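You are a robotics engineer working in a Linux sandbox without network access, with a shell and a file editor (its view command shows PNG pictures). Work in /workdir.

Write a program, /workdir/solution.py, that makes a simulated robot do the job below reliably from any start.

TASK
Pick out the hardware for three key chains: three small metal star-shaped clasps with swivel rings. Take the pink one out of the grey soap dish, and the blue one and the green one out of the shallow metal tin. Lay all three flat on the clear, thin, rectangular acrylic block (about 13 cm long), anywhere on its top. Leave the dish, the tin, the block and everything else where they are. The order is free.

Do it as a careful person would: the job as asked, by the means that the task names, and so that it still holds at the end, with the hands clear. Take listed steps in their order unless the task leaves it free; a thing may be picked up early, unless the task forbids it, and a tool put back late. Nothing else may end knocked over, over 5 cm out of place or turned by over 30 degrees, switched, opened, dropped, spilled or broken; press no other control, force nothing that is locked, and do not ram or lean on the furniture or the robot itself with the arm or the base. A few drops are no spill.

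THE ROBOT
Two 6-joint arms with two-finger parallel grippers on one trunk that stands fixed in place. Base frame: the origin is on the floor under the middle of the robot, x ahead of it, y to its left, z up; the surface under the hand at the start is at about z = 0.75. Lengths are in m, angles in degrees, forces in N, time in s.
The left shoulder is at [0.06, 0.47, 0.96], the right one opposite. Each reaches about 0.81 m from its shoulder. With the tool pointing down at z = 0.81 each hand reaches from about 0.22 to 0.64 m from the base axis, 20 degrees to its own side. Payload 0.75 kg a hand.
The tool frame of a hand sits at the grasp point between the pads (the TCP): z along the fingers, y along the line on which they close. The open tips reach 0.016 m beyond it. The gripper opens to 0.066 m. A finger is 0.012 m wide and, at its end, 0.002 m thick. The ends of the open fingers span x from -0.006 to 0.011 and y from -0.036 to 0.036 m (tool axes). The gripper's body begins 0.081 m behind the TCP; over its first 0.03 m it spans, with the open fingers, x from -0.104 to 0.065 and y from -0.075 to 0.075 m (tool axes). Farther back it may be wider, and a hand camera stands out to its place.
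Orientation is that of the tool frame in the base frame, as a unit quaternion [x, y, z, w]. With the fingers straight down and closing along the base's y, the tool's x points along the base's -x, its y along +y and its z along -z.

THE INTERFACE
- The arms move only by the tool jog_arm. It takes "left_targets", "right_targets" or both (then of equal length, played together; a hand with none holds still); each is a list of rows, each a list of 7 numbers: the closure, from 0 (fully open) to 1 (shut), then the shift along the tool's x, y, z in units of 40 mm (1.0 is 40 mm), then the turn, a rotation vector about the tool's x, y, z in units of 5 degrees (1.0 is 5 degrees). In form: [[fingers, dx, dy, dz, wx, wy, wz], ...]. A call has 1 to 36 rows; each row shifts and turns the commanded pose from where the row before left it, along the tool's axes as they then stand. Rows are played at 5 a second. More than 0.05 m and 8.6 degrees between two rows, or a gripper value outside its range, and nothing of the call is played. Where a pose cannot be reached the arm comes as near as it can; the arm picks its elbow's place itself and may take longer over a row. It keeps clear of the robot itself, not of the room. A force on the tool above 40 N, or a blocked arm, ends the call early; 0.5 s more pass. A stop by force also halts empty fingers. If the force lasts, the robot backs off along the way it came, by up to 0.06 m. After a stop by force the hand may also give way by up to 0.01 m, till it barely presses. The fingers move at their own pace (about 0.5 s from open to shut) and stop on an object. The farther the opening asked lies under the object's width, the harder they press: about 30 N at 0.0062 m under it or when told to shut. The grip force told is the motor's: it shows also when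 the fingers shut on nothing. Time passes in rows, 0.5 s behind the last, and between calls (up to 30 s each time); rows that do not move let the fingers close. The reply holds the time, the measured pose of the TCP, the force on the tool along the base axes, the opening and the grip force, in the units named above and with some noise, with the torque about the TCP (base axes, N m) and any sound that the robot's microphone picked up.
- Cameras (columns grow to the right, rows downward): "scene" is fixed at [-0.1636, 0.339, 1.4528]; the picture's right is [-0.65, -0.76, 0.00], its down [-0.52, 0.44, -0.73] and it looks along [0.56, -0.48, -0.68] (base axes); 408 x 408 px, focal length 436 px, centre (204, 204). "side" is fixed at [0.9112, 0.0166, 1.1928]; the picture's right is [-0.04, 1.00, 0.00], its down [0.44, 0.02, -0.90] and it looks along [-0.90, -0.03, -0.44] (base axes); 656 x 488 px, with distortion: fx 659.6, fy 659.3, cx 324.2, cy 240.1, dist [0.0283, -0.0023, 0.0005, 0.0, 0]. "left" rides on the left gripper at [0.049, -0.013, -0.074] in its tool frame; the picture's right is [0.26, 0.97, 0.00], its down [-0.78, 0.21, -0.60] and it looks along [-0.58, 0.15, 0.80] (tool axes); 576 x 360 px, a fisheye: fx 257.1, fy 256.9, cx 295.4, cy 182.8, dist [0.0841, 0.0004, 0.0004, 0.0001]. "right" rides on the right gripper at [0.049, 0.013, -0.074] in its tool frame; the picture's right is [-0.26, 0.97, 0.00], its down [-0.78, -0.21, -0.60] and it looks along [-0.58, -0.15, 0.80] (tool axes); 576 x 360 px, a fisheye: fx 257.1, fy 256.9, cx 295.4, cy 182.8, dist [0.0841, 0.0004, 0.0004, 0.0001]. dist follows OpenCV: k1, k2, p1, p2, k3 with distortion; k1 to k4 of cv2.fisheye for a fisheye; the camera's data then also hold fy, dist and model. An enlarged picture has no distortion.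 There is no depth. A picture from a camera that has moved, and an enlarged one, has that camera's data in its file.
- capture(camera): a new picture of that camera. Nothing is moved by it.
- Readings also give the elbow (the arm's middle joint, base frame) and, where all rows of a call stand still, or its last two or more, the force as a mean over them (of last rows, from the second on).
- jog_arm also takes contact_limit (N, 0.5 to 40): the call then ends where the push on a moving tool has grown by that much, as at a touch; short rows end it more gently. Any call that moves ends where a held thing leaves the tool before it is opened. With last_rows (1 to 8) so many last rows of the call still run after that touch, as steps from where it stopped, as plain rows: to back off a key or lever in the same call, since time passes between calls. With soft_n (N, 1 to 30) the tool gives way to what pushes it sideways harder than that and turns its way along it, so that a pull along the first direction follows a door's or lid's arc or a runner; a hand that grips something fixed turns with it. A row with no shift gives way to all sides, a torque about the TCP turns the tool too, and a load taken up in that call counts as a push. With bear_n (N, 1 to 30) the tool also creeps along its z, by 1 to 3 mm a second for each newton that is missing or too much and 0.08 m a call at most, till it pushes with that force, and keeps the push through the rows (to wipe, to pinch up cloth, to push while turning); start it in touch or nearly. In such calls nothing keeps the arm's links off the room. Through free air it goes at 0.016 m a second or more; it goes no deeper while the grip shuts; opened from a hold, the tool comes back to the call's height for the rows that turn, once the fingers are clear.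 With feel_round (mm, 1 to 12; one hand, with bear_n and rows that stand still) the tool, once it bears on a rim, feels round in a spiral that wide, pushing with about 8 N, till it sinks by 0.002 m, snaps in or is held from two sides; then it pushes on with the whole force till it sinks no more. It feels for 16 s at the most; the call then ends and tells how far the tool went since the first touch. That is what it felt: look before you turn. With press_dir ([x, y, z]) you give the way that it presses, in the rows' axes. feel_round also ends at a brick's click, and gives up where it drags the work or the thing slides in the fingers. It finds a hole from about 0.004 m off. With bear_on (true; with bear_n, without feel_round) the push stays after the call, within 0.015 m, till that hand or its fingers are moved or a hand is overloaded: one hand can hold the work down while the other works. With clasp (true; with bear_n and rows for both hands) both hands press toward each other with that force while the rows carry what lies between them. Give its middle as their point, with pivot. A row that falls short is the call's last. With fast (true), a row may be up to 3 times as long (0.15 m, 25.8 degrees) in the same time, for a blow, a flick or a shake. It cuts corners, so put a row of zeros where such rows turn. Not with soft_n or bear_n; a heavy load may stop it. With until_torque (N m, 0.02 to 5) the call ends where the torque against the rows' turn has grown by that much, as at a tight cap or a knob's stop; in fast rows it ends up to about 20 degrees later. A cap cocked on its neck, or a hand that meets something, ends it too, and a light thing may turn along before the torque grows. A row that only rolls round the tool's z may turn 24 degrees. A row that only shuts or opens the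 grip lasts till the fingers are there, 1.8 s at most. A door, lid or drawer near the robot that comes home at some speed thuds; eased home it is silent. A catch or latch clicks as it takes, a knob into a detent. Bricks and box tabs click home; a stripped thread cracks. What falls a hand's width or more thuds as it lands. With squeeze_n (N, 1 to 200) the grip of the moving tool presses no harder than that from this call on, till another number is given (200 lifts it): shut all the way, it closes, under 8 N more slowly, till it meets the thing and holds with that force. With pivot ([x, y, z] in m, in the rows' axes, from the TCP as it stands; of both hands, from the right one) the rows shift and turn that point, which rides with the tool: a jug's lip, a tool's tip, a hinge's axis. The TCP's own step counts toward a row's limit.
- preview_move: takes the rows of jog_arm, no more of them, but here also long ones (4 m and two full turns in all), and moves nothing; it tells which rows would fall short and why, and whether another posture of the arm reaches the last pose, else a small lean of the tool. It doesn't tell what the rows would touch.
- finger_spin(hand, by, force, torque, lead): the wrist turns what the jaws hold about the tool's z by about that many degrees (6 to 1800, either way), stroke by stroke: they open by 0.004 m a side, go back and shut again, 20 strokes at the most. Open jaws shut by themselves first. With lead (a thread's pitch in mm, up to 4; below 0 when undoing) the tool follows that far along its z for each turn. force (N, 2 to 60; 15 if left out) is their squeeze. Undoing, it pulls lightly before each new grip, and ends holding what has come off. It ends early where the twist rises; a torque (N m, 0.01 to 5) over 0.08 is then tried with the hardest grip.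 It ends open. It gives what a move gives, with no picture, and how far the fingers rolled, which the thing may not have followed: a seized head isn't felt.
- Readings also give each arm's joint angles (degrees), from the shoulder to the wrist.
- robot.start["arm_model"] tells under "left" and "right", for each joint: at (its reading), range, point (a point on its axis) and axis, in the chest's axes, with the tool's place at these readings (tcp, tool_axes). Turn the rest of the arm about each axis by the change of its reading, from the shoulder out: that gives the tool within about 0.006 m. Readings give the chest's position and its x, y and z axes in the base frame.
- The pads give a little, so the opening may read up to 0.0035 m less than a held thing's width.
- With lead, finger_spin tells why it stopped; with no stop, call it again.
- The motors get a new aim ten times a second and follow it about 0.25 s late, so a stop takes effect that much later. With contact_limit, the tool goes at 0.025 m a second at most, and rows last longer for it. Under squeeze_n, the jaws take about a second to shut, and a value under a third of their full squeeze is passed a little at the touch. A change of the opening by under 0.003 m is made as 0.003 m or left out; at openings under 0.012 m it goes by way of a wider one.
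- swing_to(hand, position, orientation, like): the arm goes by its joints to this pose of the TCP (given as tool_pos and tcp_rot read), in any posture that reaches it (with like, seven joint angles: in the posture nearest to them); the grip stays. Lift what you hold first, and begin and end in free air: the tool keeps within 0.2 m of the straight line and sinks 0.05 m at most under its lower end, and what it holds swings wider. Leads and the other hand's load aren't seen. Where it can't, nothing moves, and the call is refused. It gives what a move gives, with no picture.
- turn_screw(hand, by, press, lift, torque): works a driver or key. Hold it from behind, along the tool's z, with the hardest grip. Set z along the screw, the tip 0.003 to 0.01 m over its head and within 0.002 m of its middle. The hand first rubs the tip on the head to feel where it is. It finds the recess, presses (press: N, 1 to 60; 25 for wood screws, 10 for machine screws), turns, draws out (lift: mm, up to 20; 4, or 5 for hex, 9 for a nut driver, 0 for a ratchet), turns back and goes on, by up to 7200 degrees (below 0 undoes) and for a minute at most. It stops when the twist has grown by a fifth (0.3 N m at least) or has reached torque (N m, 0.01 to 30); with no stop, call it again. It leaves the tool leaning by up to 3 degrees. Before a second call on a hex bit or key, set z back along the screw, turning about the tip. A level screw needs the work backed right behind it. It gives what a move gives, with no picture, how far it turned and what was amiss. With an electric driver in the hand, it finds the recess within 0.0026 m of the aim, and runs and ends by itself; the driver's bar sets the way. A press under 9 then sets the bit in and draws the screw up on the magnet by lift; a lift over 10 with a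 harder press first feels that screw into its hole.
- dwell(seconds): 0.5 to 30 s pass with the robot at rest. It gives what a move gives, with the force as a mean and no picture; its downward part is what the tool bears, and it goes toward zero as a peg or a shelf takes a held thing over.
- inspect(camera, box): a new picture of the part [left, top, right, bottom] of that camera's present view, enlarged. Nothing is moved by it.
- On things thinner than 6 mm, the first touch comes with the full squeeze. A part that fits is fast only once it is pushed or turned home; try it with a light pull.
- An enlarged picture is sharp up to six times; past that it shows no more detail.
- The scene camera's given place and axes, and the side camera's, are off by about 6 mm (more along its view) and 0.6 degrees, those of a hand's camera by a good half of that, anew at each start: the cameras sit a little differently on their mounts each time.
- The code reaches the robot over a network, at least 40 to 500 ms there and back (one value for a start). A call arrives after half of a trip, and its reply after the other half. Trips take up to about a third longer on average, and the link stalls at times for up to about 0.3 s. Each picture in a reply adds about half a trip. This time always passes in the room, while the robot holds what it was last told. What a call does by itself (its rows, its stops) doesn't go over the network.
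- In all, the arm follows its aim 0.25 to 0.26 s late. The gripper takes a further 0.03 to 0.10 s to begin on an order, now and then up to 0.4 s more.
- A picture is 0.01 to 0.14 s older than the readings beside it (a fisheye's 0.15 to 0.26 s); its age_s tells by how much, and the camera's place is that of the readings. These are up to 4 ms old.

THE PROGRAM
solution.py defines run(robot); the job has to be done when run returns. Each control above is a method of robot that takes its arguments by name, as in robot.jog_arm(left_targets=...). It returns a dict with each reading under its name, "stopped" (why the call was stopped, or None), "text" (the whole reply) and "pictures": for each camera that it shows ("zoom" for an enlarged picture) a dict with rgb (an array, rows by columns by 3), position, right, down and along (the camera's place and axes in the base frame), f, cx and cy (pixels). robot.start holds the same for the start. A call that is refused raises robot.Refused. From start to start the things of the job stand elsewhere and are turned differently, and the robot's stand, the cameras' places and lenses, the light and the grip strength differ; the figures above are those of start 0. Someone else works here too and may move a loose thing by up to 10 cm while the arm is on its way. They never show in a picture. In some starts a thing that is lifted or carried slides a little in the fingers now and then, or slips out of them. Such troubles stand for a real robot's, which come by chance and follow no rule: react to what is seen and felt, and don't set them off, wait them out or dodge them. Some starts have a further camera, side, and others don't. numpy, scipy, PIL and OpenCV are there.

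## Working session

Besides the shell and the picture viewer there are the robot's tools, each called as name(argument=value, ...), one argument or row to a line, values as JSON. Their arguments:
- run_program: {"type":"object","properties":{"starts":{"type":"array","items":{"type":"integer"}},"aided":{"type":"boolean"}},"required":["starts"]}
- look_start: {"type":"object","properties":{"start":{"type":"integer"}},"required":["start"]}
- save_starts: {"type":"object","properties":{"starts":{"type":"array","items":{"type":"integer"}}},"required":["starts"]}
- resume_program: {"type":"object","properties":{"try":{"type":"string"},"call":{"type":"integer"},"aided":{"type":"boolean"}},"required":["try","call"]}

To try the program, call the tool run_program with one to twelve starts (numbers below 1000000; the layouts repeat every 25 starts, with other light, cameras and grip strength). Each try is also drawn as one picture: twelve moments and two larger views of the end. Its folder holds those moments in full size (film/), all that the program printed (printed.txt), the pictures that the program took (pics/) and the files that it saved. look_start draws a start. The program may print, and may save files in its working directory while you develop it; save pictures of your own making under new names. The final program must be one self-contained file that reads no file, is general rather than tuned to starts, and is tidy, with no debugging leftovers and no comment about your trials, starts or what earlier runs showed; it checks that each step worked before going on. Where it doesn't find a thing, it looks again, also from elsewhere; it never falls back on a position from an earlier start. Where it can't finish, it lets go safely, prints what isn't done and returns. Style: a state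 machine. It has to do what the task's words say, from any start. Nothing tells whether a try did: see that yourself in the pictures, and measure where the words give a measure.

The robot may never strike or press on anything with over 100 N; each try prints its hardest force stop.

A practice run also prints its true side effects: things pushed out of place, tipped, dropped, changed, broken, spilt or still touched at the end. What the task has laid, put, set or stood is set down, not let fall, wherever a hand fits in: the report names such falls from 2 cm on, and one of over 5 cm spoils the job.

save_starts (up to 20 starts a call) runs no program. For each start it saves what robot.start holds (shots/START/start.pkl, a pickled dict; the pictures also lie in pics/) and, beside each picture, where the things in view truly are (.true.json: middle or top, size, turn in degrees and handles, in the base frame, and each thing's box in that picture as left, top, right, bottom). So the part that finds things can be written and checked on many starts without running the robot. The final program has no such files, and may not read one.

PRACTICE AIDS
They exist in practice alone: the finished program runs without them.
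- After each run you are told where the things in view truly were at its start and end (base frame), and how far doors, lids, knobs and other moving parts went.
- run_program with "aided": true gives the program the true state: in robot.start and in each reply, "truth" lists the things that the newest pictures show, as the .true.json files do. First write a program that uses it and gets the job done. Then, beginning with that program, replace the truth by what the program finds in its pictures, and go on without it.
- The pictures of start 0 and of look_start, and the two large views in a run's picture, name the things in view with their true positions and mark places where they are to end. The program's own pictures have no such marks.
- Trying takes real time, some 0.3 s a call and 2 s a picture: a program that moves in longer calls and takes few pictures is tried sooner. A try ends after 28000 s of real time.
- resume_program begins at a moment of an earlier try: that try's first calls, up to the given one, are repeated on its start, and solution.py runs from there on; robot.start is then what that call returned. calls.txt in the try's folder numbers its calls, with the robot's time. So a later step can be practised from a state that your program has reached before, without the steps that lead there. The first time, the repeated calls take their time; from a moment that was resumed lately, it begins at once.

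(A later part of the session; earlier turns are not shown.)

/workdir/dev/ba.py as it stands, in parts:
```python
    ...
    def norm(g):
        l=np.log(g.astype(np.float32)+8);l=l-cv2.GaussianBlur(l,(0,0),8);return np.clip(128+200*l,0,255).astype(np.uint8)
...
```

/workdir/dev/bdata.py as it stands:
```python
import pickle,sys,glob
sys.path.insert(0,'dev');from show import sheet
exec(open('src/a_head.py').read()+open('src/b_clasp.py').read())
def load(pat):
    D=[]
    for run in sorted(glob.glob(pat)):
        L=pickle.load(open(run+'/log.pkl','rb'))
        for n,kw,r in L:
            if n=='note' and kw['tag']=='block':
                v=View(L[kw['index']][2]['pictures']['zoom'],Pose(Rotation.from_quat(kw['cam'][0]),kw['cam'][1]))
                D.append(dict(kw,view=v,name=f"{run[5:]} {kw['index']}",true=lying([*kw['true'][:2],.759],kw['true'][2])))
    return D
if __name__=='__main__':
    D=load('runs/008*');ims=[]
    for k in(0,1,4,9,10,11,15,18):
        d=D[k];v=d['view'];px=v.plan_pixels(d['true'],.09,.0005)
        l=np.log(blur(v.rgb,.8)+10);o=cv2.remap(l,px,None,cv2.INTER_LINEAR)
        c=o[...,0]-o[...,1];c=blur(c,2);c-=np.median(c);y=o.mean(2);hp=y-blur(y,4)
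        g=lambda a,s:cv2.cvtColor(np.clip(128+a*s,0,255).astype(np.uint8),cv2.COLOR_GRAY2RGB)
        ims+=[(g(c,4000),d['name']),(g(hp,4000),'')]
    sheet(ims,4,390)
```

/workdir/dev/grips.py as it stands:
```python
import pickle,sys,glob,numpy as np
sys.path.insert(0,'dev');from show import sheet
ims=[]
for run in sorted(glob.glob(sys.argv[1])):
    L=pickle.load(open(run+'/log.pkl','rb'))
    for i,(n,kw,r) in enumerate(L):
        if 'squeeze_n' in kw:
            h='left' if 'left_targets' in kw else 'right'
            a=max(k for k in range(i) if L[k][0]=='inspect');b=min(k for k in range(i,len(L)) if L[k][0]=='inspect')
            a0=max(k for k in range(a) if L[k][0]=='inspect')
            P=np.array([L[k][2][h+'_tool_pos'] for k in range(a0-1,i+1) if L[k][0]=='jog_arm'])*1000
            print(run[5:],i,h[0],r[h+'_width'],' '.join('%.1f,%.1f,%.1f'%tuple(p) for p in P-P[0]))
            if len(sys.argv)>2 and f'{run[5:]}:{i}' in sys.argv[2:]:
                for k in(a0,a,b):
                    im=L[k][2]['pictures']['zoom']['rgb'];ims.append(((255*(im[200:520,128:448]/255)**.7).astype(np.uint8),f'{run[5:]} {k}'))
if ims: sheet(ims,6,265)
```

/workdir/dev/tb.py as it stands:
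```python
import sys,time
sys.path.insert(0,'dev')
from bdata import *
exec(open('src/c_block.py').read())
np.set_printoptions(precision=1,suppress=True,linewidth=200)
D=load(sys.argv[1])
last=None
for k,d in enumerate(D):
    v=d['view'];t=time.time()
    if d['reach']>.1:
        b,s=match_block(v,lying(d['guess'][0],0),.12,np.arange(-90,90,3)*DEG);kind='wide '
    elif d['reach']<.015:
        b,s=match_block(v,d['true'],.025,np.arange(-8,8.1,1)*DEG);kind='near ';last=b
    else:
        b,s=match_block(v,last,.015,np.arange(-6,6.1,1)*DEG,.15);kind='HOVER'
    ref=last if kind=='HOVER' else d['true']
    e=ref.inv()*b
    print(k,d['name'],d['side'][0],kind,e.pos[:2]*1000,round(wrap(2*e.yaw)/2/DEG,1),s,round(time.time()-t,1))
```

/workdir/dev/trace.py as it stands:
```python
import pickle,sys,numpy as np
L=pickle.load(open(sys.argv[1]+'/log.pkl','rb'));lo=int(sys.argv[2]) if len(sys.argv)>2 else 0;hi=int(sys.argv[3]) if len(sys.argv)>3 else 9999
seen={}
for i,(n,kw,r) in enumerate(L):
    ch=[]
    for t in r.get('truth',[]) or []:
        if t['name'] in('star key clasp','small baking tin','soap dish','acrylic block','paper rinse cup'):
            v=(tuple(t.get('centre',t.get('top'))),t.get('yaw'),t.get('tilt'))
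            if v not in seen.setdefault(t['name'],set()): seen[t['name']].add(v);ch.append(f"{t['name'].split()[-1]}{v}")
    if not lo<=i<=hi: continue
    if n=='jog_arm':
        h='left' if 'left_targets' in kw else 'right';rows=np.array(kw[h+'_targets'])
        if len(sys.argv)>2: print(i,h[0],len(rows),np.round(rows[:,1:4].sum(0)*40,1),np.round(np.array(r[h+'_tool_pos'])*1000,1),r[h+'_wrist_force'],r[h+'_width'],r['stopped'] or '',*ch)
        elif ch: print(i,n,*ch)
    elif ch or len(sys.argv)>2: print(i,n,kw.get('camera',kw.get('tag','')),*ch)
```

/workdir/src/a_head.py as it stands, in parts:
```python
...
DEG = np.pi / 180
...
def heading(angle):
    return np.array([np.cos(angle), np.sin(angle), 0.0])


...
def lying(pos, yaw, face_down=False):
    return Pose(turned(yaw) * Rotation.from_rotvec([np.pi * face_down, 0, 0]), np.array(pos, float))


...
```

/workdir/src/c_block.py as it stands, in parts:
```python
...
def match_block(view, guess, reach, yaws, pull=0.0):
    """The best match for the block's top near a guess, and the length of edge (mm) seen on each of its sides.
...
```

```bash
cd /workdir && sed -i "s/kind='wide '/kind='wide ';last=b/" dev/tb.py && python3 dev/tb.py 'runs/00[89]*'
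```

```text
0 008_start0 38 l wide  [-8.1 -2.6] -3.0 [ 37.   52.2 136.7 169.2] 1.2
1 008_start0 72 l HOVER [4.  2.1] 1.0 [ 34.1  50.4 108.8  69.5] 0.1
2 008_start0 102 r wide  [6.  0.3] 3.0 [ 36.4  36.9 122.  139.3] 1.2
3 008_start0 108 l wide  [-7.9  2.4] -3.0 [ 57.5  49.3 146.1 160.6] 1.2
4 008_start0 144 l HOVER [ 6.1 -1.7] 3.0 [ 65.   44.3  68.1 165.4] 0.1
5 008_start0 161 r wide  [ 4.9 -0.6] 3.0 [ 37.7  40.6 112.2 143.7] 1.2
6 008_start0 170 r wide  [5. 0.] 0.0 [ 42.5  34.5 123.3 134.3] 1.2
7 008_start0 206 r wide  [ 7.2 -3.6] 3.0 [ 41.2  46.3 136.9 138. ] 1.3
8 008_start0 216 r wide  [ 7.2 -3.6] 3.0 [ 39.2  41.1 127.5 134.8] 1.4
9 008_start0 254 r HOVER [-1.7  6.1] -3.0 [37.3 46.4 44.1 68.8] 0.1
10 008_start0 270 r wide  [ 7.8 -3.6] 3.0 [ 41.2  21.2  91.5 146.8] 1.4
11 008_start10 32 l wide  [-1.8 -8.3] 3.0 [ 34.7  46.3 122.9 154.9] 1.5
12 008_start10 67 l HOVER [-3.2 -5.9] -2.0 [ 61.2  49.9 113.6  60.2] 0.1
13 008_start10 96 r wide  [7.2 0.9] 0.0 [ 53.9  50.6 143.  167.1] 1.4
14 008_start10 126 r wide  [7. 1.] 0.0 [ 54.3  54.8 144.7 164.8] 1.2
15 008_start10 159 r HOVER [-0.9 -6. ] 1.0 [48.3 60.  29.2 87.9] 0.1
16 008_start10 173 r wide  [ 6.7 10.1] 1.0 [ 52.8  35.2 134.  141.2] 1.2
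17 008_start10 178 r wide  [ 6.8 10.1] 1.0 [ 52.7  40.  133.8 146. ] 1.2
18 008_start10 220 r HOVER [-4.1  2.9] 1.0 [ 52.9   0.  111.3  81.9] 0.1
19 008_start10 233 r wide  [8.1 1.1] 0.0 [ 46.1  47.3 160.6 126.8] 1.2
20 009_start2 36 l wide  [ 9.8 13.7] -2.0 [  0.   51.6 136.7  54.4] 1.2
21 009_start2 38 l near  [ 9.5 13.7] -2.0 [  0.   64.6 163.   89.6] 0.1
22 009_start2 73 l HOVER [ 4.2 -5.9] 2.0 [ 13.8   1.9 141.2  13.6] 0.1
23 009_start2 89 l wide  [ 8.2 12.2] -3.0 [  0.   60.3 114.1  67.8] 1.2
24 009_start2 91 l near  [ 8.4 11.7] -2.0 [  0.   63.7 148.3 101.5] 0.1
25 009_start2 96 l wide  [ 8.7 12.6] -3.0 [  0.   54.8 109.   46. ] 1.2
26 009_start2 98 l near  [ 8.4 11.7] -2.0 [  0.   65.  147.5  96.1] 0.1
27 009_start2 133 l HOVER [-4. -6.] 0.0 [  0.   67.5  69.3 142.3] 0.1
28 009_start2 149 l wide  [ 4.6 11.3] -3.0 [ 0.  58.1 97.3 61.3] 1.2
29 009_start2 151 l near  [ 4.6 11.8] -3.0 [  0.   65.8 115.4 102.4] 0.1
30 009_start2 171 r wide  [ 6. -7.] 0.0 [ 0.  65.2 78.5 94. ] 1.2
31 009_start2 173 r near  [ 5.9 -6.1] -1.0 [  0.   70.2 112.5 114.7] 0.1
32 009_start2 201 r wide  [  7. -10.] 0.0 [ 0.  23.2 37.7 97.7] 1.2
33 009_start2 203 r near  [ 6.8 -9.1] -1.0 [  0.   26.   35.3 127.3] 0.1
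34 009_start2 209 r HOVER [-5.   1.9] 1.0 [  0.   22.5 103.8  22.8] 0.1
35 009_start2 222 r wide  [ 5.2 -9.9] 1.0 [ 0.  59.4 75.4 88.5] 1.2
36 009_start2 224 r near  [ 4.9 -8.1] -1.0 [  0.   67.7 101.9  94.3] 0.1
37 009_start28 24 l wide  [-3.7  1.4] -2.0 [ 35.9  63.7 151.1 123.3] 1.2
38 009_start28 26 l near  [-3.   1.1] -1.0 [ 43.6  66.6 168.8 137.6] 0.1
39 009_start28 48 l wide  [-3.   1.1] -2.0 [ 38.1  59.5 138.6  65.3] 1.4
40 009_start28 50 l near  [-3.  0.] 0.0 [ 44.8  68.4 160.6  94.4] 0.1
41 009_start28 71 l wide  [-4.  -0.1] 1.0 [ 39.1  63.2 157.7  68.2] 1.4
42 009_start28 73 l near  [-4.  0.] 0.0 [ 45.6  67.8 176.   84.2] 0.1
43 009_start28 107 l HOVER [-5.   0.1] -1.0 [  0.    6.1  91.1 104.3] 0.1
44 009_start28 122 l wide  [-4.  4.] 0.0 [ 44.   55.7 150.9  55.8] 1.4
45 009_start28 124 l near  [-3.9  4.1] -1.0 [ 38.6  61.8 168.8  85.4] 0.1
46 009_start28 129 l wide  [-4.  4.] 0.0 [ 42.6  54.  158.9  67.6] 1.4
47 009_start28 131 l near  [-3.9  4.1] -1.0 [ 38.8  60.6 171.   85.7] 0.1
48 009_start28 166 l HOVER [ 3.1 -3.9] 1.0 [  0.   68.1 120.9  81. ] 0.1
49 009_start28 182 l wide  [-4.1  0.1] 0.0 [ 31.2  58.8 156.9  68.5] 1.4
50 009_start28 184 l near  [-4.  0.] 0.0 [ 44.8  69.  168.2  92.6] 0.1
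51 009_start28 204 r wide  [14.  -0.7] -3.0 [ 31.7  57.9 127.8  67.8] 1.4
52 009_start28 206 r near  [15. -0.] -4.0 [ 43.9  67.5 154.8  81.3] 0.1
53 009_start28 241 r HOVER [-6.  -0.1] 1.0 [ 7.3 21.4 70.9 78. ] 0.1
54 009_start28 257 r wide  [16.5 -0.1] -6.0 [ 12.2  59.1 131.1  71.8] 1.4
55 009_start28 259 r near  [16.1  0.6] -5.0 [ 17.3  67.3 149.7  81.6] 0.1
56 009_start36 22 l wide  [-4.8 -2.2] -1.0 [  0.   61.7 154.3  96. ] 1.4
57 009_start36 24 l near  [-5. -2.] 0.0 [ 62.6   0.  148.1 178.4] 0.1
58 009_start36 60 l HOVER [-1.9  4. ] -1.0 [ 65.1   0.6 149.   90.9] 0.1
59 009_start36 74 l wide  [-5.4 -1.9] -1.0 [  0.   59.7 128.2 104.9] 1.4
60 009_start36 76 l near  [-7. -1.] 0.0 [ 67.1   0.9 140.1 149.8] 0.1
61 009_start36 81 l wide  [-6.   0.1] -1.0 [  0.   60.8 135.1 112.7] 1.3
62 009_start36 83 l near  [-5. -1.] 0.0 [ 61.3   0.  155.4 162. ] 0.1
63 009_start36 117 l HOVER [-0.  2.] 0.0 [ 65.7   1.2 151.2  62.8] 0.1
64 009_start36 132 l wide  [-5.2 -0.6] 2.0 [ 10.3  59.8 138.3 102.5] 1.3
65 009_start36 134 l near  [-7. -1.] 0.0 [ 58.7  17.  165.  160.4] 0.1
66 009_start36 154 r wide  [  1.2 -12.1] -4.0 [  0.1  55.8 103.3  77.6] 1.3
67 009_start36 156 r near  [ -0.4 -12. ] -2.0 [ 59.2   2.3 100.9 142.9] 0.1
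68 009_start36 185 r wide  [ -4.2 -11.9] -1.0 [  1.7  50.9 115.4  66.5] 1.4
69 009_start36 187 r near  [ -6.4 -11.8] -2.0 [ 57.6  10.7 107.1 150.4] 0.1
70 009_start36 225 r HOVER [8. 4.] 0.0 [ 66.6   0.  148.2  60.4] 0.1
71 009_start36 240 r wide  [ -3.6 -10.8] -4.0 [ 0.  49.6 99.  67.6] 1.3
72 009_start36 242 r near  [-4.7 -9.7] -4.0 [ 62.7   0.  102.7 121.6] 0.1
73 009_start5 26 l wide  [ 9.8 -7.5] 1.0 [ 29.2  46.8 128.6  86.8] 1.3
74 009_start5 28 l near  [10. -8.] 0.0 [ 64.3  47.2 128.6 176.5] 0.1
75 009_start5 65 l HOVER [-2.  2.] 0.0 [57.8 33.  38.8 86.7] 0.1
76 009_start5 81 l wide  [ 9.3 -9.9] 1.0 [ 28.7  55.2  93.  119. ] 1.3
77 009_start5 83 l near  [ 8. -9.] 0.0 [ 52.8  59.7 136.7 126.3] 0.1
78 009_start5 88 l wide  [ 8.7 -8.3] -2.0 [ 32.3  53.1  91.3 125.3] 1.3
79 009_start5 90 l near  [ 8. -8.] 0.0 [ 50.7  61.7 168.6 102.4] 0.1
80 009_start5 126 l HOVER [-1.  2.] -1.0 [  0.7  59.3 119.1  59.2] 0.1
81 009_start5 141 l wide  [ 8.7 -9.3] -2.0 [ 33.8  56.9  95.4 133. ] 1.3
82 009_start5 143 l near  [  7. -10.] 0.0 [ 56.3  57.4 153.1 113. ] 0.1
83 009_start5 163 r wide  [-4.  -2.1] 1.0 [ 30.3  48.5  86.  139. ] 1.4
84 009_start5 165 r near  [-4. -2.] 0.0 [ 66.5  40.3 165.9  94. ] 0.1
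85 009_start5 200 r HOVER [-2.  1.] -1.0 [ 38.3  20.9 144.1   0. ] 0.1
86 009_start5 217 r wide  [-6.  -3.3] 1.0 [ 37.2  57.8 108.2 120.2] 1.4
87 009_start5 219 r near  [-5. -2.] 0.0 [ 56.7  49.9 155.7  71.9] 0.1
88 009_start8 32 l wide  [4.4 5.1] 2.0 [  1.9  35.6 118.3 127. ] 1.4
89 009_start8 34 l near  [4.9 6.1] 1.0 [  4.3  52.3 172.4 165.8] 0.1
90 009_start8 69 l HOVER [ 1.9 -2.1] -2.0 [  3.2   0.  134.  109.6] 0.1
91 009_start8 86 l wide  [-0.2  4.9] 3.0 [  0.   39.9  91.7 125.6] 1.4
92 009_start8 88 l near  [2.9 6.1] 1.0 [  5.7  54.4 111.3 154.6] 0.1
93 009_start8 99 l wide  [3.7 6.2] 3.0 [  1.5  37.2 119.9 128.7] 1.2
94 009_start8 101 l near  [3.9 6.1] 1.0 [  5.5  56.1 150.4 159.1] 0.1
95 009_start8 134 l HOVER [-2.1 -5. ] -1.0 [  0.   61.1 -12.6 169.5] 0.1
96 009_start8 151 l wide  [1.9 5.2] 2.0 [  0.   37.6  92.1 110.4] 1.2
97 009_start8 153 l near  [4. 6.] 0.0 [  1.3  58.3 105.4 156.2] 0.1
98 009_start8 173 r wide  [ 0.2 -6. ] 2.0 [  0.   42.2  99.  109.2] 1.2
99 009_start8 175 r near  [ 2. -6.] 0.0 [  2.9  47.2 122.4 170.7] 0.1
100 009_start8 216 r HOVER [0.1 4. ] -2.0 [ 0.4  0.  88.4 47.9] 0.1
101 009_start8 228 r wide  [ 0.9 -6.1] -1.0 [ 0.7 32.4 86.9 92.7] 1.2
102 009_start8 230 r near  [ 0.9 -6. ] -1.0 [ -0.8  53.7 108.  125.1] 0.1
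```

```bash
cd /workdir && cat > dev/tb2.py <<'EOF'
import sys,time
sys.path.insert(0,'dev')
from bdata import *
exec(open('src/c_block.py').read())
np.set_printoptions(precision=0,suppress=True,linewidth=200)
D=load('runs/00[89]*');rng=np.random.default_rng(0)
R=[];W=[]
for k,d in enumerate(D):
    v=d['view']
    if .015<d['reach']<.1:
        for _ in range(12):
            a=rng.uniform(0,7);r=rng.uniform(.02,.08);ya=rng.uniform(-40,40)*DEG
            # the hand sits where the block was believed to be: the guess must still lie under the hand
            g=lying(d['true'].pos+r*heading(a),d['true'].yaw+ya)
            try: b,s=match_block(v,g,.012,np.arange(-5,5.1,1)*DEG,.15)
            except Exception as e: print('err',e);continue
            R.append((1.5*s[:2].sum()+s[2:].sum(),s,k,round(r*1000),round(ya/DEG)))
    elif d['reach']>.1 and k%3==0:
        for _ in range(3):
            a=rng.uniform(0,7);g=lying(d['true'].pos+.13*heading(a),0)
            try: b,s=match_block(v,g,.06,np.arange(-90,90,3)*DEG)
            except Exception as e: print('err',e);continue
            W.append((1.5*s[:2].sum()+s[2:].sum(),s,k,round(np.linalg.norm(b.pos-d['true'].pos)*1000)))
for L in R,W:
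    L.sort(key=lambda r:-r[0]);print(len(L))
    for r in L[:14]: print(round(r[0]),*r[1:])
EOF
python3 dev/tb2.py
```

```text
252
256 [56. 36. 46. 72.] 75 25 3
179 [65.  1. 30. 50.] 63 21 -5
162 [ -3.   1.  59. 106.] 27 49 -6
162 [15.  0. 65. 74.] 43 47 -8
130 [  0.   2. -17. 144.] 95 28 1
123 [ 6.  0. 51. 62.] 90 73 1
120 [ 0. 12. 47. 54.] 4 77 -11
115 [ 5.  0. 53. 54.] 53 55 3
112 [ 0.  4. 69. 37.] 18 25 -8
110 [ 1.  2. 97.  9.] 34 32 1
101 [11. 23. 20. 31.] 43 55 16
97 [ 0.  1. 95.  0.] 43 80 34
95 [ 0.  5. 47. 40.] 90 70 2
92 [28. 19. 10. 13.] 1 22 18
36
172 [49.  1. 98.  1.] 30 106
171 [ -3.  46. 117. -10.] 39 135
171 [ 4. 10. 79. 71.] 0 66
159 [  0.   0.   0. 159.] 39 134
159 [  0.   0. 158.   0.] 3 135
152 [  1.   1. 149.   0.] 3 74
149 [-6. 29. 52. 62.] 6 62
143 [34.  0. 72. 19.] 54 122
141 [42. -1. 77.  3.] 51 130
140 [  1.   0. 137.   0.] 3 140
139 [ -1.   7. 135.  -4.] 96 139
136 [34. -0. 72. 13.] 54 122
134 [  1.   0.   0. 133.] 6 76
132 [ 0. 10. 79. 38.] 93 64
```

```bash
cd /workdir && python3 dev/grips.py 'runs/009*' 009_start5:53 009_start2:197 009_start28:230 009_start8:57 | cut -c1-330; grep -h -E "grip|held" runs/009*/printed.txt | head -60
```

```text
009_start2 62 l 0.0254 0.0,0.0,0.0 1.5,-0.6,-4.2 0.9,0.7,-8.0 0.8,0.9,-9.8 2.4,-0.5,-12.6 1.5,0.4,-12.2 1.6,0.3,-12.3 2.0,-0.1,-12.3
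009_start2 122 l 0.0195 0.0,0.0,0.0 -2.0,1.5,-5.5 0.9,0.8,-10.1 2.4,-1.0,-11.6 2.5,-0.7,-13.2 0.6,0.4,-13.2 0.6,0.4,-13.2 -0.1,-0.6,-13.2
009_start2 197 r 0.0182 0.0,0.0,0.0 -1.7,-0.9,-5.5 1.5,2.5,-8.5 0.5,0.9,-11.4 -1.5,-1.4,-15.0 -1.1,-1.4,-15.1 -0.6,-1.0,-15.1 -0.5,-0.9,-15.2 -0.3,0.6,-15.3
009_start28 97 l 0.0254 0.0,0.0,0.0 -0.7,-0.4,-4.7 0.3,-1.2,-9.3 0.4,-0.2,-12.7 -0.4,1.0,-14.4 0.2,0.8,-14.4 0.7,0.5,-14.4 1.4,0.1,-14.4 1.8,-0.5,-14.5
009_start28 156 l 0.0192 0.0,0.0,0.0 1.2,-1.1,-3.5 1.5,-0.6,-5.9 0.4,1.1,-8.0 -1.1,1.5,-10.7 -1.0,1.4,-10.7 -0.9,1.4,-10.8 -0.4,0.8,-10.8 0.2,0.6,-11.0
009_start28 230 r 0.0293 0.0,0.0,0.0 0.1,-0.2,-4.9 -0.8,-0.8,-9.8 -1.8,-0.8,-12.8 -2.5,-1.6,-15.5 -0.9,-1.0,-15.9 -0.7,-0.8,-16.0 -0.6,-0.8,-16.0 0.9,-0.5,-15.8
009_start36 48 l 0.0262 0.0,0.0,0.0 -0.5,0.4,-4.6 -0.7,0.4,-9.0 0.5,-0.7,-11.1 1.0,1.1,-13.1 1.0,0.9,-13.2 1.0,0.9,-13.3 1.1,0.8,-13.3 1.5,0.2,-13.3
009_start36 107 l 0.0195 0.0,0.0,0.0 0.5,0.3,-5.2 0.2,0.6,-9.5 0.6,2.1,-14.5 1.9,-0.6,-14.8 2.0,-0.6,-14.8 2.0,-0.7,-14.8 2.0,-0.7,-14.8 2.4,-1.4,-14.7
009_start36 214 r 0.0255 0.0,0.0,0.0 0.1,2.3,-3.1 0.6,1.8,-7.5 0.8,-0.7,-10.3 0.5,-1.5,-13.5 0.5,-1.4,-13.6 0.6,-1.3,-13.7 0.7,-1.3,-13.8 0.8,-0.8,-13.2
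009_start5 53 l 0.0176 0.0,0.0,0.0 -0.6,0.2,-5.6 1.9,-0.7,-8.6 1.2,0.2,-11.5 1.1,0.3,-12.5 0.6,0.6,-14.0 1.3,-0.2,-14.1 1.3,-0.3,-14.1 0.9,-0.6,-14.1
009_start5 114 l 0.0194 0.0,0.0,0.0 -1.4,0.5,-4.9 -0.7,-1.1,-10.4 -0.9,-0.6,-12.3 -0.7,0.2,-13.0 -0.3,-0.2,-13.2 -0.8,0.1,-13.8 -0.6,0.1,-13.9
009_start5 189 r 0.0266 0.0,0.0,0.0 -1.7,-1.7,-6.5 -1.5,-1.1,-12.8 0.4,1.6,-13.9 0.2,1.8,-14.9 0.3,1.9,-14.9 0.4,1.9,-15.0 0.6,1.9,-15.0 2.7,1.2,-15.2
009_start8 59 l 0.0253 0.0,0.0,0.0 -0.6,0.8,-4.2 -3.5,2.1,-11.7 -1.8,0.9,-14.6 0.6,-0.7,-14.4 1.1,-1.1,-14.7 1.1,-1.2,-14.7 1.2,-1.2,-14.8 1.2,-1.2,-14.8 1.2,-1.2,-14.8
009_start8 124 l 0.0195 0.0,0.0,0.0 -1.2,-0.7,-4.4 -0.5,0.1,-9.0 -1.1,1.1,-12.6 0.9,-0.9,-12.6 1.4,-1.2,-12.6 1.4,-1.3,-12.6 1.8,-1.5,-12.9
009_start8 203 r 0.0262 0.0,0.0,0.0 1.0,-0.6,-4.1 1.4,0.3,-7.0 -0.4,1.0,-10.2 -0.3,-0.4,-11.3 1.9,0.0,-12.7 2.0,-0.1,-12.9 1.9,-0.1,-13.0 2.1,-0.5,-12.8
grip green skew [-0.3 -2.6 -3. ] yaw 101 miss [ 0.2  1.2 -0.3] True 6 11.1
held 0.0254 [ 0.1  0.2 -0.5] [3. 1.] -1
grip blue skew [-0.8 -1.9 -2.4] yaw -106 miss [ 0.1 -0.7 -0.5] True 6 8.7
held 0.0194 [ 0.6  0.1 -0.4] [ 3. -0.] 5
grip pink skew [ 2.8 -0.4 -6. ] yaw -119 miss [ 2.6  0.  -1.8] True 7 14.7
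grip, pink clasp: the right arm was stopped: stopped in row 3 (right hand): the held thing left the tool; the commanded pose is now the measured one
grip, green clasp: the clasp is not where it was
grip, green clasp: the clasp is not where it was
grip green skew [1.7 0.8 0.9] yaw 66 miss [ 0.4 -0.4 -1.2] True 7 15.3
held 0.0253 [ 0.9  0.2 -1.7] [-0. -2.] -4
grip blue skew [1.3 0.1 1.1] yaw -106 miss [-1.6  1.  -0.6] True 7 10.2
held 0.0192 [-1.3  0.1 -0.6] [3. 0.] -1
grip pink skew [ 5.   3.8 -8.6] yaw -120 miss [ 0.6  0.3 -2.1] True 7 14.1
held 0.0252 [ 2.6 -0.1 -3.5] [1. 4.] 4
grip green skew [-1.5 -1.   4.4] yaw -115 miss [-1.2 -1.6 -2.6] True 7 11.6
held 0.0262 [-1.1 -0.9 -3.2] [3. 2.] 1
grip blue skew [-1.5 -0.9  4.3] yaw -106 miss [-0.1 -1.6 -1.2] True 7 12.0
held 0.0195 [-0.4  0.1 -0.6] [4. 0.] 2
grip pink skew [ 2.3  3.1 -3.9] yaw -119 miss [-4.5  0.2 -1.6] True 7 10.5
grip, pink clasp: the fingers did not come down beside the star
grip pink skew [ 2.   3.2 -4.4] yaw -120 miss [-0.2 -0.4 -1.7] True 7 12.8
held 0.0253 [ 1.2 -0.1 -3.4] [2. 2.] 1
grip green skew [-1.8 -0.7 -6.5] yaw -115 miss [-1.7  1.1 -2.5] True 7 12.9
held 0.0176 [-1.7  1.1 -2.5] [1. 2.] 1
grip blue skew [-2.1 -0.9 -6.6] yaw -107 miss [-1.5  1.3 -0.7] True 6 5.1
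held 0.0194 [-1.6  0.2 -0. ] [ 4. -0.] -1
grip pink skew [ 1.3 -0.6 -1.1] yaw 62 miss [ 1.8 -0.5 -1.4] True 7 13.4
held 0.0266 [ 2.4  0.5 -1. ] [2. 2.] 3
grip green skew [-1.7  0.   2.7] yaw -114 miss [ 1.2 -2.4 -2.1] True 8 10.7
held 0.0253 [ 1.6 -0.3 -3.5] [2. 3.] 2
grip blue skew [-1.6 -0.1  2.4] yaw -107 miss [-0.5  0.4 -0.8] True 6 9.3
held 0.0195 [-0.6  0.3 -0. ] [4. 0.] 3
grip pink skew [-0.3 -0.9 -2. ] yaw -119 miss [-2.5 -1.2 -1.2] True 7 7.9
held 0.0262 [-2.2 -0.6 -2.6] [4. 1.] 0
```

View /workdir/dev/a.png

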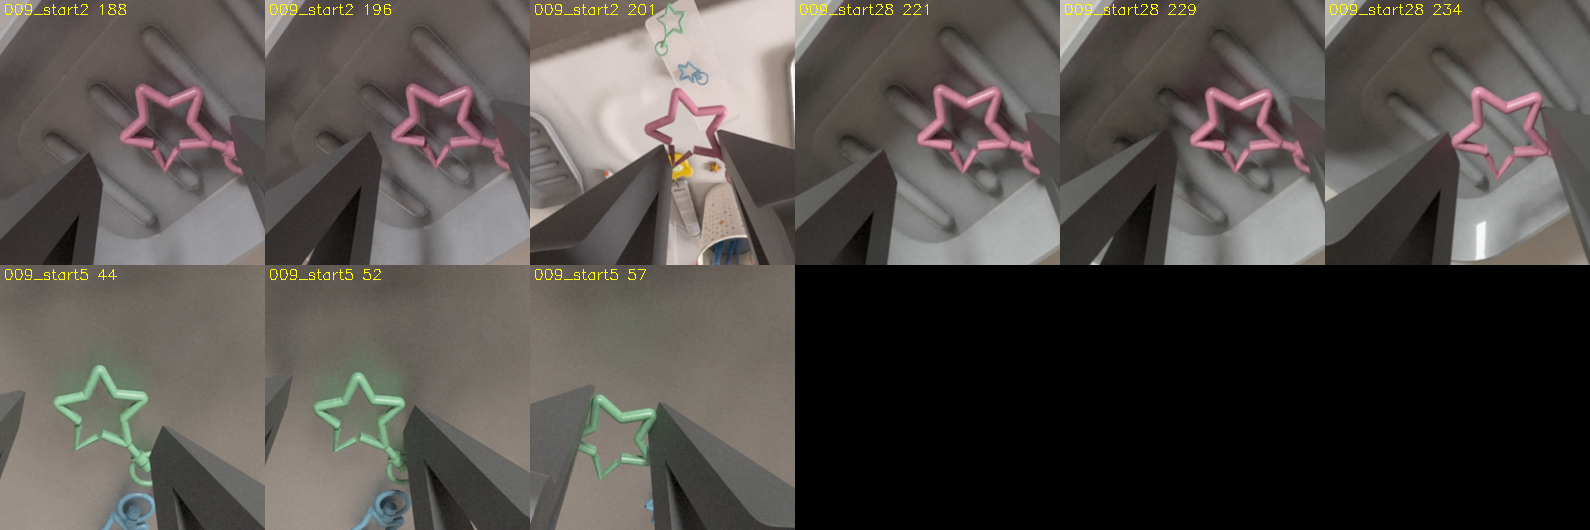

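```bash
cd /workdir && python3 - <<'EOF'
import json,glob,numpy as np,pickle
for s in range(12):
    T={}
    for f in glob.glob(f'shots/{s}/pics/*.true.json'):
        j=json.load(open(f)); j=j if isinstance(j,list) else j.get('things',j)
        for t in j: T.setdefault(t['name'],t)
    c=lambda n:np.array(T[n].get('centre') or T[n].get('top'))
    if s==0: print({k:(c(k).tolist(),T[k].get('size')) for k in T})
    b=c('acrylic block');cup=c('paper rinse cup');y=T['acrylic block']['yaw']
    ext=.062*abs(np.cos(np.radians(y)))+.0245*abs(np.sin(np.radians(y)))
    print(s,'block',b[:2],y,'cup-block',np.round((cup-b)[:2],3),'near corner rel cup',round(b[0]-ext-cup[0],3),'tin',np.round((c('small baking tin')-cup)[:2],3),T['small baking tin']['yaw'],'dish',np.round((c('soap dish')-cup)[:2],3),T['soap dish']['yaw'])
EOF
for r in runs/009_start2 runs/009_start36 runs/008_start10; do echo $r; python3 dev/trace.py $r | grep -o "block[^)]*)[^)]*)" ; done
```

```text
{'star key clasp': ([0.338, -0.219, 0.761], [0.028, 0.028, 0.003]), 'acrylic block': ([0.301, -0.06, 0.759], [0.116, 0.045]), 'green clasp gate': ([0.363, 0.187, 0.756], None), 'green swivel ring': ([0.383, 0.173, 0.756], None), 'blue swivel ring': ([0.377, 0.158, 0.756], None), 'small baking tin': ([0.37, 0.17, 0.757], [0.17, 0.13, 0.014]), 'blue clasp gate': ([0.365, 0.151, 0.756], None), 'bottle cap': ([0.562, 0.096, 0.841], [0.027, 0.027, 0.022]), 'paper cup': ([0.552, 0.168, 0.806], [0.083, 0.083, 0.113]), 'thick paintbrush': ([0.481, -0.033, 0.845], [0.189, 0.007, 0.007]), 'soap dish': ([0.34, -0.22, 0.762], [0.125, 0.09, 0.024]), 'pink swivel ring': ([0.348, -0.242, 0.761], None), 'thin paintbrush': ([0.485, -0.007, 0.826], [0.159, 0.004, 0.004]), 'medium paintbrush': ([0.487, -0.018, 0.832], [0.171, 0.006,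 0.006])}
runs/009_start2
block((0.295, -0.004, 0.759), 11.0, None)
block((0.295, -0.004, 0.754), 11.0, 0)
block((0.295, -0.005, 0.759), 11.0, None)
block((0.295, -0.005, 0.754), 11.0, 0)
block((0.296, -0.006, 0.759), 11.0, None)
block((0.296, -0.006, 0.754), 11.0, 0)
block((0.299, -0.007, 0.759), 12.0, None)
block((0.299, -0.007, 0.754), 12.0, 0)
block((0.296, -0.007, 0.759), 11.0, None)
block((0.296, -0.007, 0.754), 11.0, 0)
block((0.296, -0.007, 0.759), 12.0, None)
block((0.296, -0.007, 0.754), 12.0, 0)
runs/009_start36
block((0.298, -0.029, 0.759), -164.0, None)
block((0.298, -0.029, 0.754), -164.0, 0)
block((0.301, -0.03, 0.759), -164.0, None)
block((0.301, -0.03, 0.754), -164.0, 0)
block((0.302, -0.03, 0.759), -164.0, None)
block((0.302, -0.03, 0.754), -164.0, 0)
block((0.303, -0.031, 0.759), -164.0, None)
block((0.303, -0.031, 0.754), -164.0, 0)
block((0.303, -0.032, 0.759), -164.0, None)
block((0.303, -0.032, 0.754), -164.0, 0)
block((0.307, -0.033, 0.759), -164.0, None)
block((0.307, -0.033, 0.754), -164.0, 0)
block((0.307, -0.032, 0.759), -164.0, None)
block((0.307, -0.032, 0.754), -164.0, 0)
runs/008_start10
block((0.303, -0.079, 0.759), 93.0, None)
block((0.303, -0.079, 0.754), 93.0, 0)
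block((0.305, -0.08, 0.759), 93.0, None)
block((0.305, -0.08, 0.754), 93.0, 0)
block((0.306, -0.08, 0.759), 93.0, None)
block((0.306, -0.08, 0.754), 93.0, 0)
block((0.304, -0.081, 0.759), 92.0, None)
block((0.304, -0.081, 0.754), 92.0, 0)
block((0.305, -0.079, 0.759), 92.0, None)
block((0.305, -0.079, 0.754), 92.0, 0)
block((0.302, -0.077, 0.759), 93.0, None)
block((0.302, -0.077, 0.754), 93.0, 0)
block((0.303, -0.076, 0.759), 93.0, None)
block((0.303, -0.076, 0.754), 93.0, 0)
block((0.304, -0.075, 0.759), 93.0, None)
block((0.304, -0.075, 0.754), 93.0, 0)Traceback (most recent call last):
  File "<stdin>", line 9, in <module>
  File "<stdin>", line 7, in <lambda>
KeyError: 'paper rinse cup'
```

```bash
cd /workdir && python3 - <<'EOF'
import json,glob,numpy as np,pickle
for s in range(12):
    T={}
    for f in glob.glob(f'shots/{s}/pics/*.true.json'):
        j=json.load(open(f)); j=j if isinstance(j,list) else j.get('things',j)
        for t in j: T.setdefault(t['name'],t)
    c=lambda n:np.array(T[n].get('centre') or T[n].get('top')) if n in T else np.full(3,np.nan)
    b=c('acrylic block');cup=c('thick paintbrush');y=T['acrylic block']['yaw']
    ext=.062*abs(np.cos(np.radians(y)))+.0245*abs(np.sin(np.radians(y)))
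    print(s,'block',b[:2],y,'brush-block',np.round((cup-b)[:2],3),'near corner rel brush',round(b[0]-ext-cup[0],3),'tin',np.round((c('small baking tin')-cup)[:2],3),T['small baking tin']['yaw'],'dish',np.round((c('soap dish')-cup)[:2],3),T['soap dish']['yaw'],'brush',cup)
EOF
```

```text
0 block [ 0.301 -0.06 ] -87.0 brush-block [0.18  0.027] near corner rel brush -0.208 tin [-0.111  0.203] -90.0 dish [-0.141 -0.187] 0.0 brush [ 0.481 -0.033  0.845]
1 block [ 0.303 -0.031] -47.0 brush-block [ 0.178 -0.002] near corner rel brush -0.238 tin [-0.111  0.203] -90.0 dish [-0.141 -0.187] 0.0 brush [ 0.481 -0.033  0.845]Traceback (most recent call last):
  File "<stdin>", line 10, in <module>
KeyError: 'soap dish'
```

```bash
cd /workdir && python3 - <<'EOF'
import json,glob,numpy as np,pickle
for s in range(12):
    T={}
    for f in glob.glob(f'shots/{s}/pics/*.true.json'):
        j=json.load(open(f)); j=j if isinstance(j,list) else j.get('things',j)
        for t in j: T.setdefault(t['name'],t)
    c=lambda n:np.array(T[n].get('centre') or T[n].get('top')) if n in T else np.full(3,np.nan)
    b=c('acrylic block');cup=c('thick paintbrush');y=T['acrylic block']['yaw']
    ext=.062*abs(np.cos(np.radians(y)))+.0245*abs(np.sin(np.radians(y)))
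    print(s,'block',b[:2],y,'brush-block',np.round((cup-b)[:2],3),'near corner',round(b[0]-ext,3),'tin',c('small baking tin')[:2],'dish',c('soap dish')[:2],'brush',cup)
    S=pickle.load(open(f'shots/{s}/start.pkl','rb'));print('   chest',S['chest position'],np.round(S['chest axes'][0],3))
EOF
```

```text
0 block [ 0.301 -0.06 ] -87.0 brush-block [0.18  0.027] near corner 0.273 tin [0.37 0.17] dish [ 0.34 -0.22] brush [ 0.481 -0.033  0.845]
   chest [0.0001, -0.0, 0.96] [ 1. -0.  0.]
1 block [ 0.303 -0.031] -47.0 brush-block [ 0.178 -0.002] near corner 0.243 tin [0.37 0.17] dish [ 0.34 -0.22] brush [ 0.481 -0.033  0.845]
   chest [0.0, -0.0, 0.9599] [ 1. -0.  0.]
2 block [ 0.295 -0.004] 11.0 brush-block [ 0.186 -0.029] near corner 0.229 tin [0.37 0.17] dish [nan nan] brush [ 0.481 -0.033  0.845]
   chest [0.0002, -0.0, 0.96] [1. 0. 0.]
3 block [ 0.29  -0.023] 56.0 brush-block [ 0.191 -0.01 ] near corner 0.235 tin [0.37 0.17] dish [nan nan] brush [ 0.481 -0.033  0.845]
   chest [0.0001, -0.0001, 0.9598] [ 1. -0.  0.]
4 block [ 0.296 -0.032] 54.0 brush-block [ 0.185 -0.001] near corner 0.24 tin [nan nan] dish [ 0.34 -0.22] brush [ 0.481 -0.033  0.845]
   chest [0.0, -0.0, 0.9599] [ 1. -0.  0.]
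5 block [ 0.238 -0.034] 92.0 brush-block [0.193 0.051] near corner 0.211 tin [0.32 0.22] dish [nan nan] brush [0.431 0.017 0.845]
   chest [-0.0001, 0.0001, 0.9598] [1. 0. 0.]
6 block [ 0.298 -0.006] 79.0 brush-block [ 0.183 -0.027] near corner 0.262 tin [0.37 0.17] dish [ 0.34 -0.22] brush [ 0.481 -0.033  0.845]
   chest [-0.0001, -0.0, 0.9599] [ 1. -0.  0.]
7 block [ 0.257 -0.009] -72.0 brush-block [0.174 0.026] near corner 0.215 tin [0.32 0.22] dish [nan nan] brush [0.431 0.017 0.845]
   chest [0.0001, -0.0, 0.96] [ 1. -0.  0.]
8 block [ 0.359 -0.029] -5.0 brush-block [ 0.172 -0.054] near corner 0.295 tin [0.42 0.12] dish [ 0.39 -0.27] brush [ 0.531 -0.083  0.845]
   chest [0.0, -0.0002, 0.9601] [ 1. -0.  0.]
9 block [ 0.286 -0.017] 86.0 brush-block [ 0.195 -0.016] near corner 0.257 tin [0.37 0.17] dish [nan nan] brush [ 0.481 -0.033  0.845]
   chest [0.0001, -0.0001, 0.9598] [ 1. -0.  0.]
10 block [ 0.303 -0.079] 93.0 brush-block [0.178 0.046] near corner 0.275 tin [0.37 0.17] dish [nan nan] brush [ 0.481 -0.033  0.845]
   chest [-0.0, 0.0001, 0.9601] [1. 0. 0.]
11 block [ 0.298 -0.029] -164.0 brush-block [ 0.183 -0.004] near corner 0.232 tin [0.37 0.17] dish [nan nan] brush [ 0.481 -0.033  0.845]
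   chest [-0.0001, 0.0001, 0.96] [ 1. -0.  0.]
```

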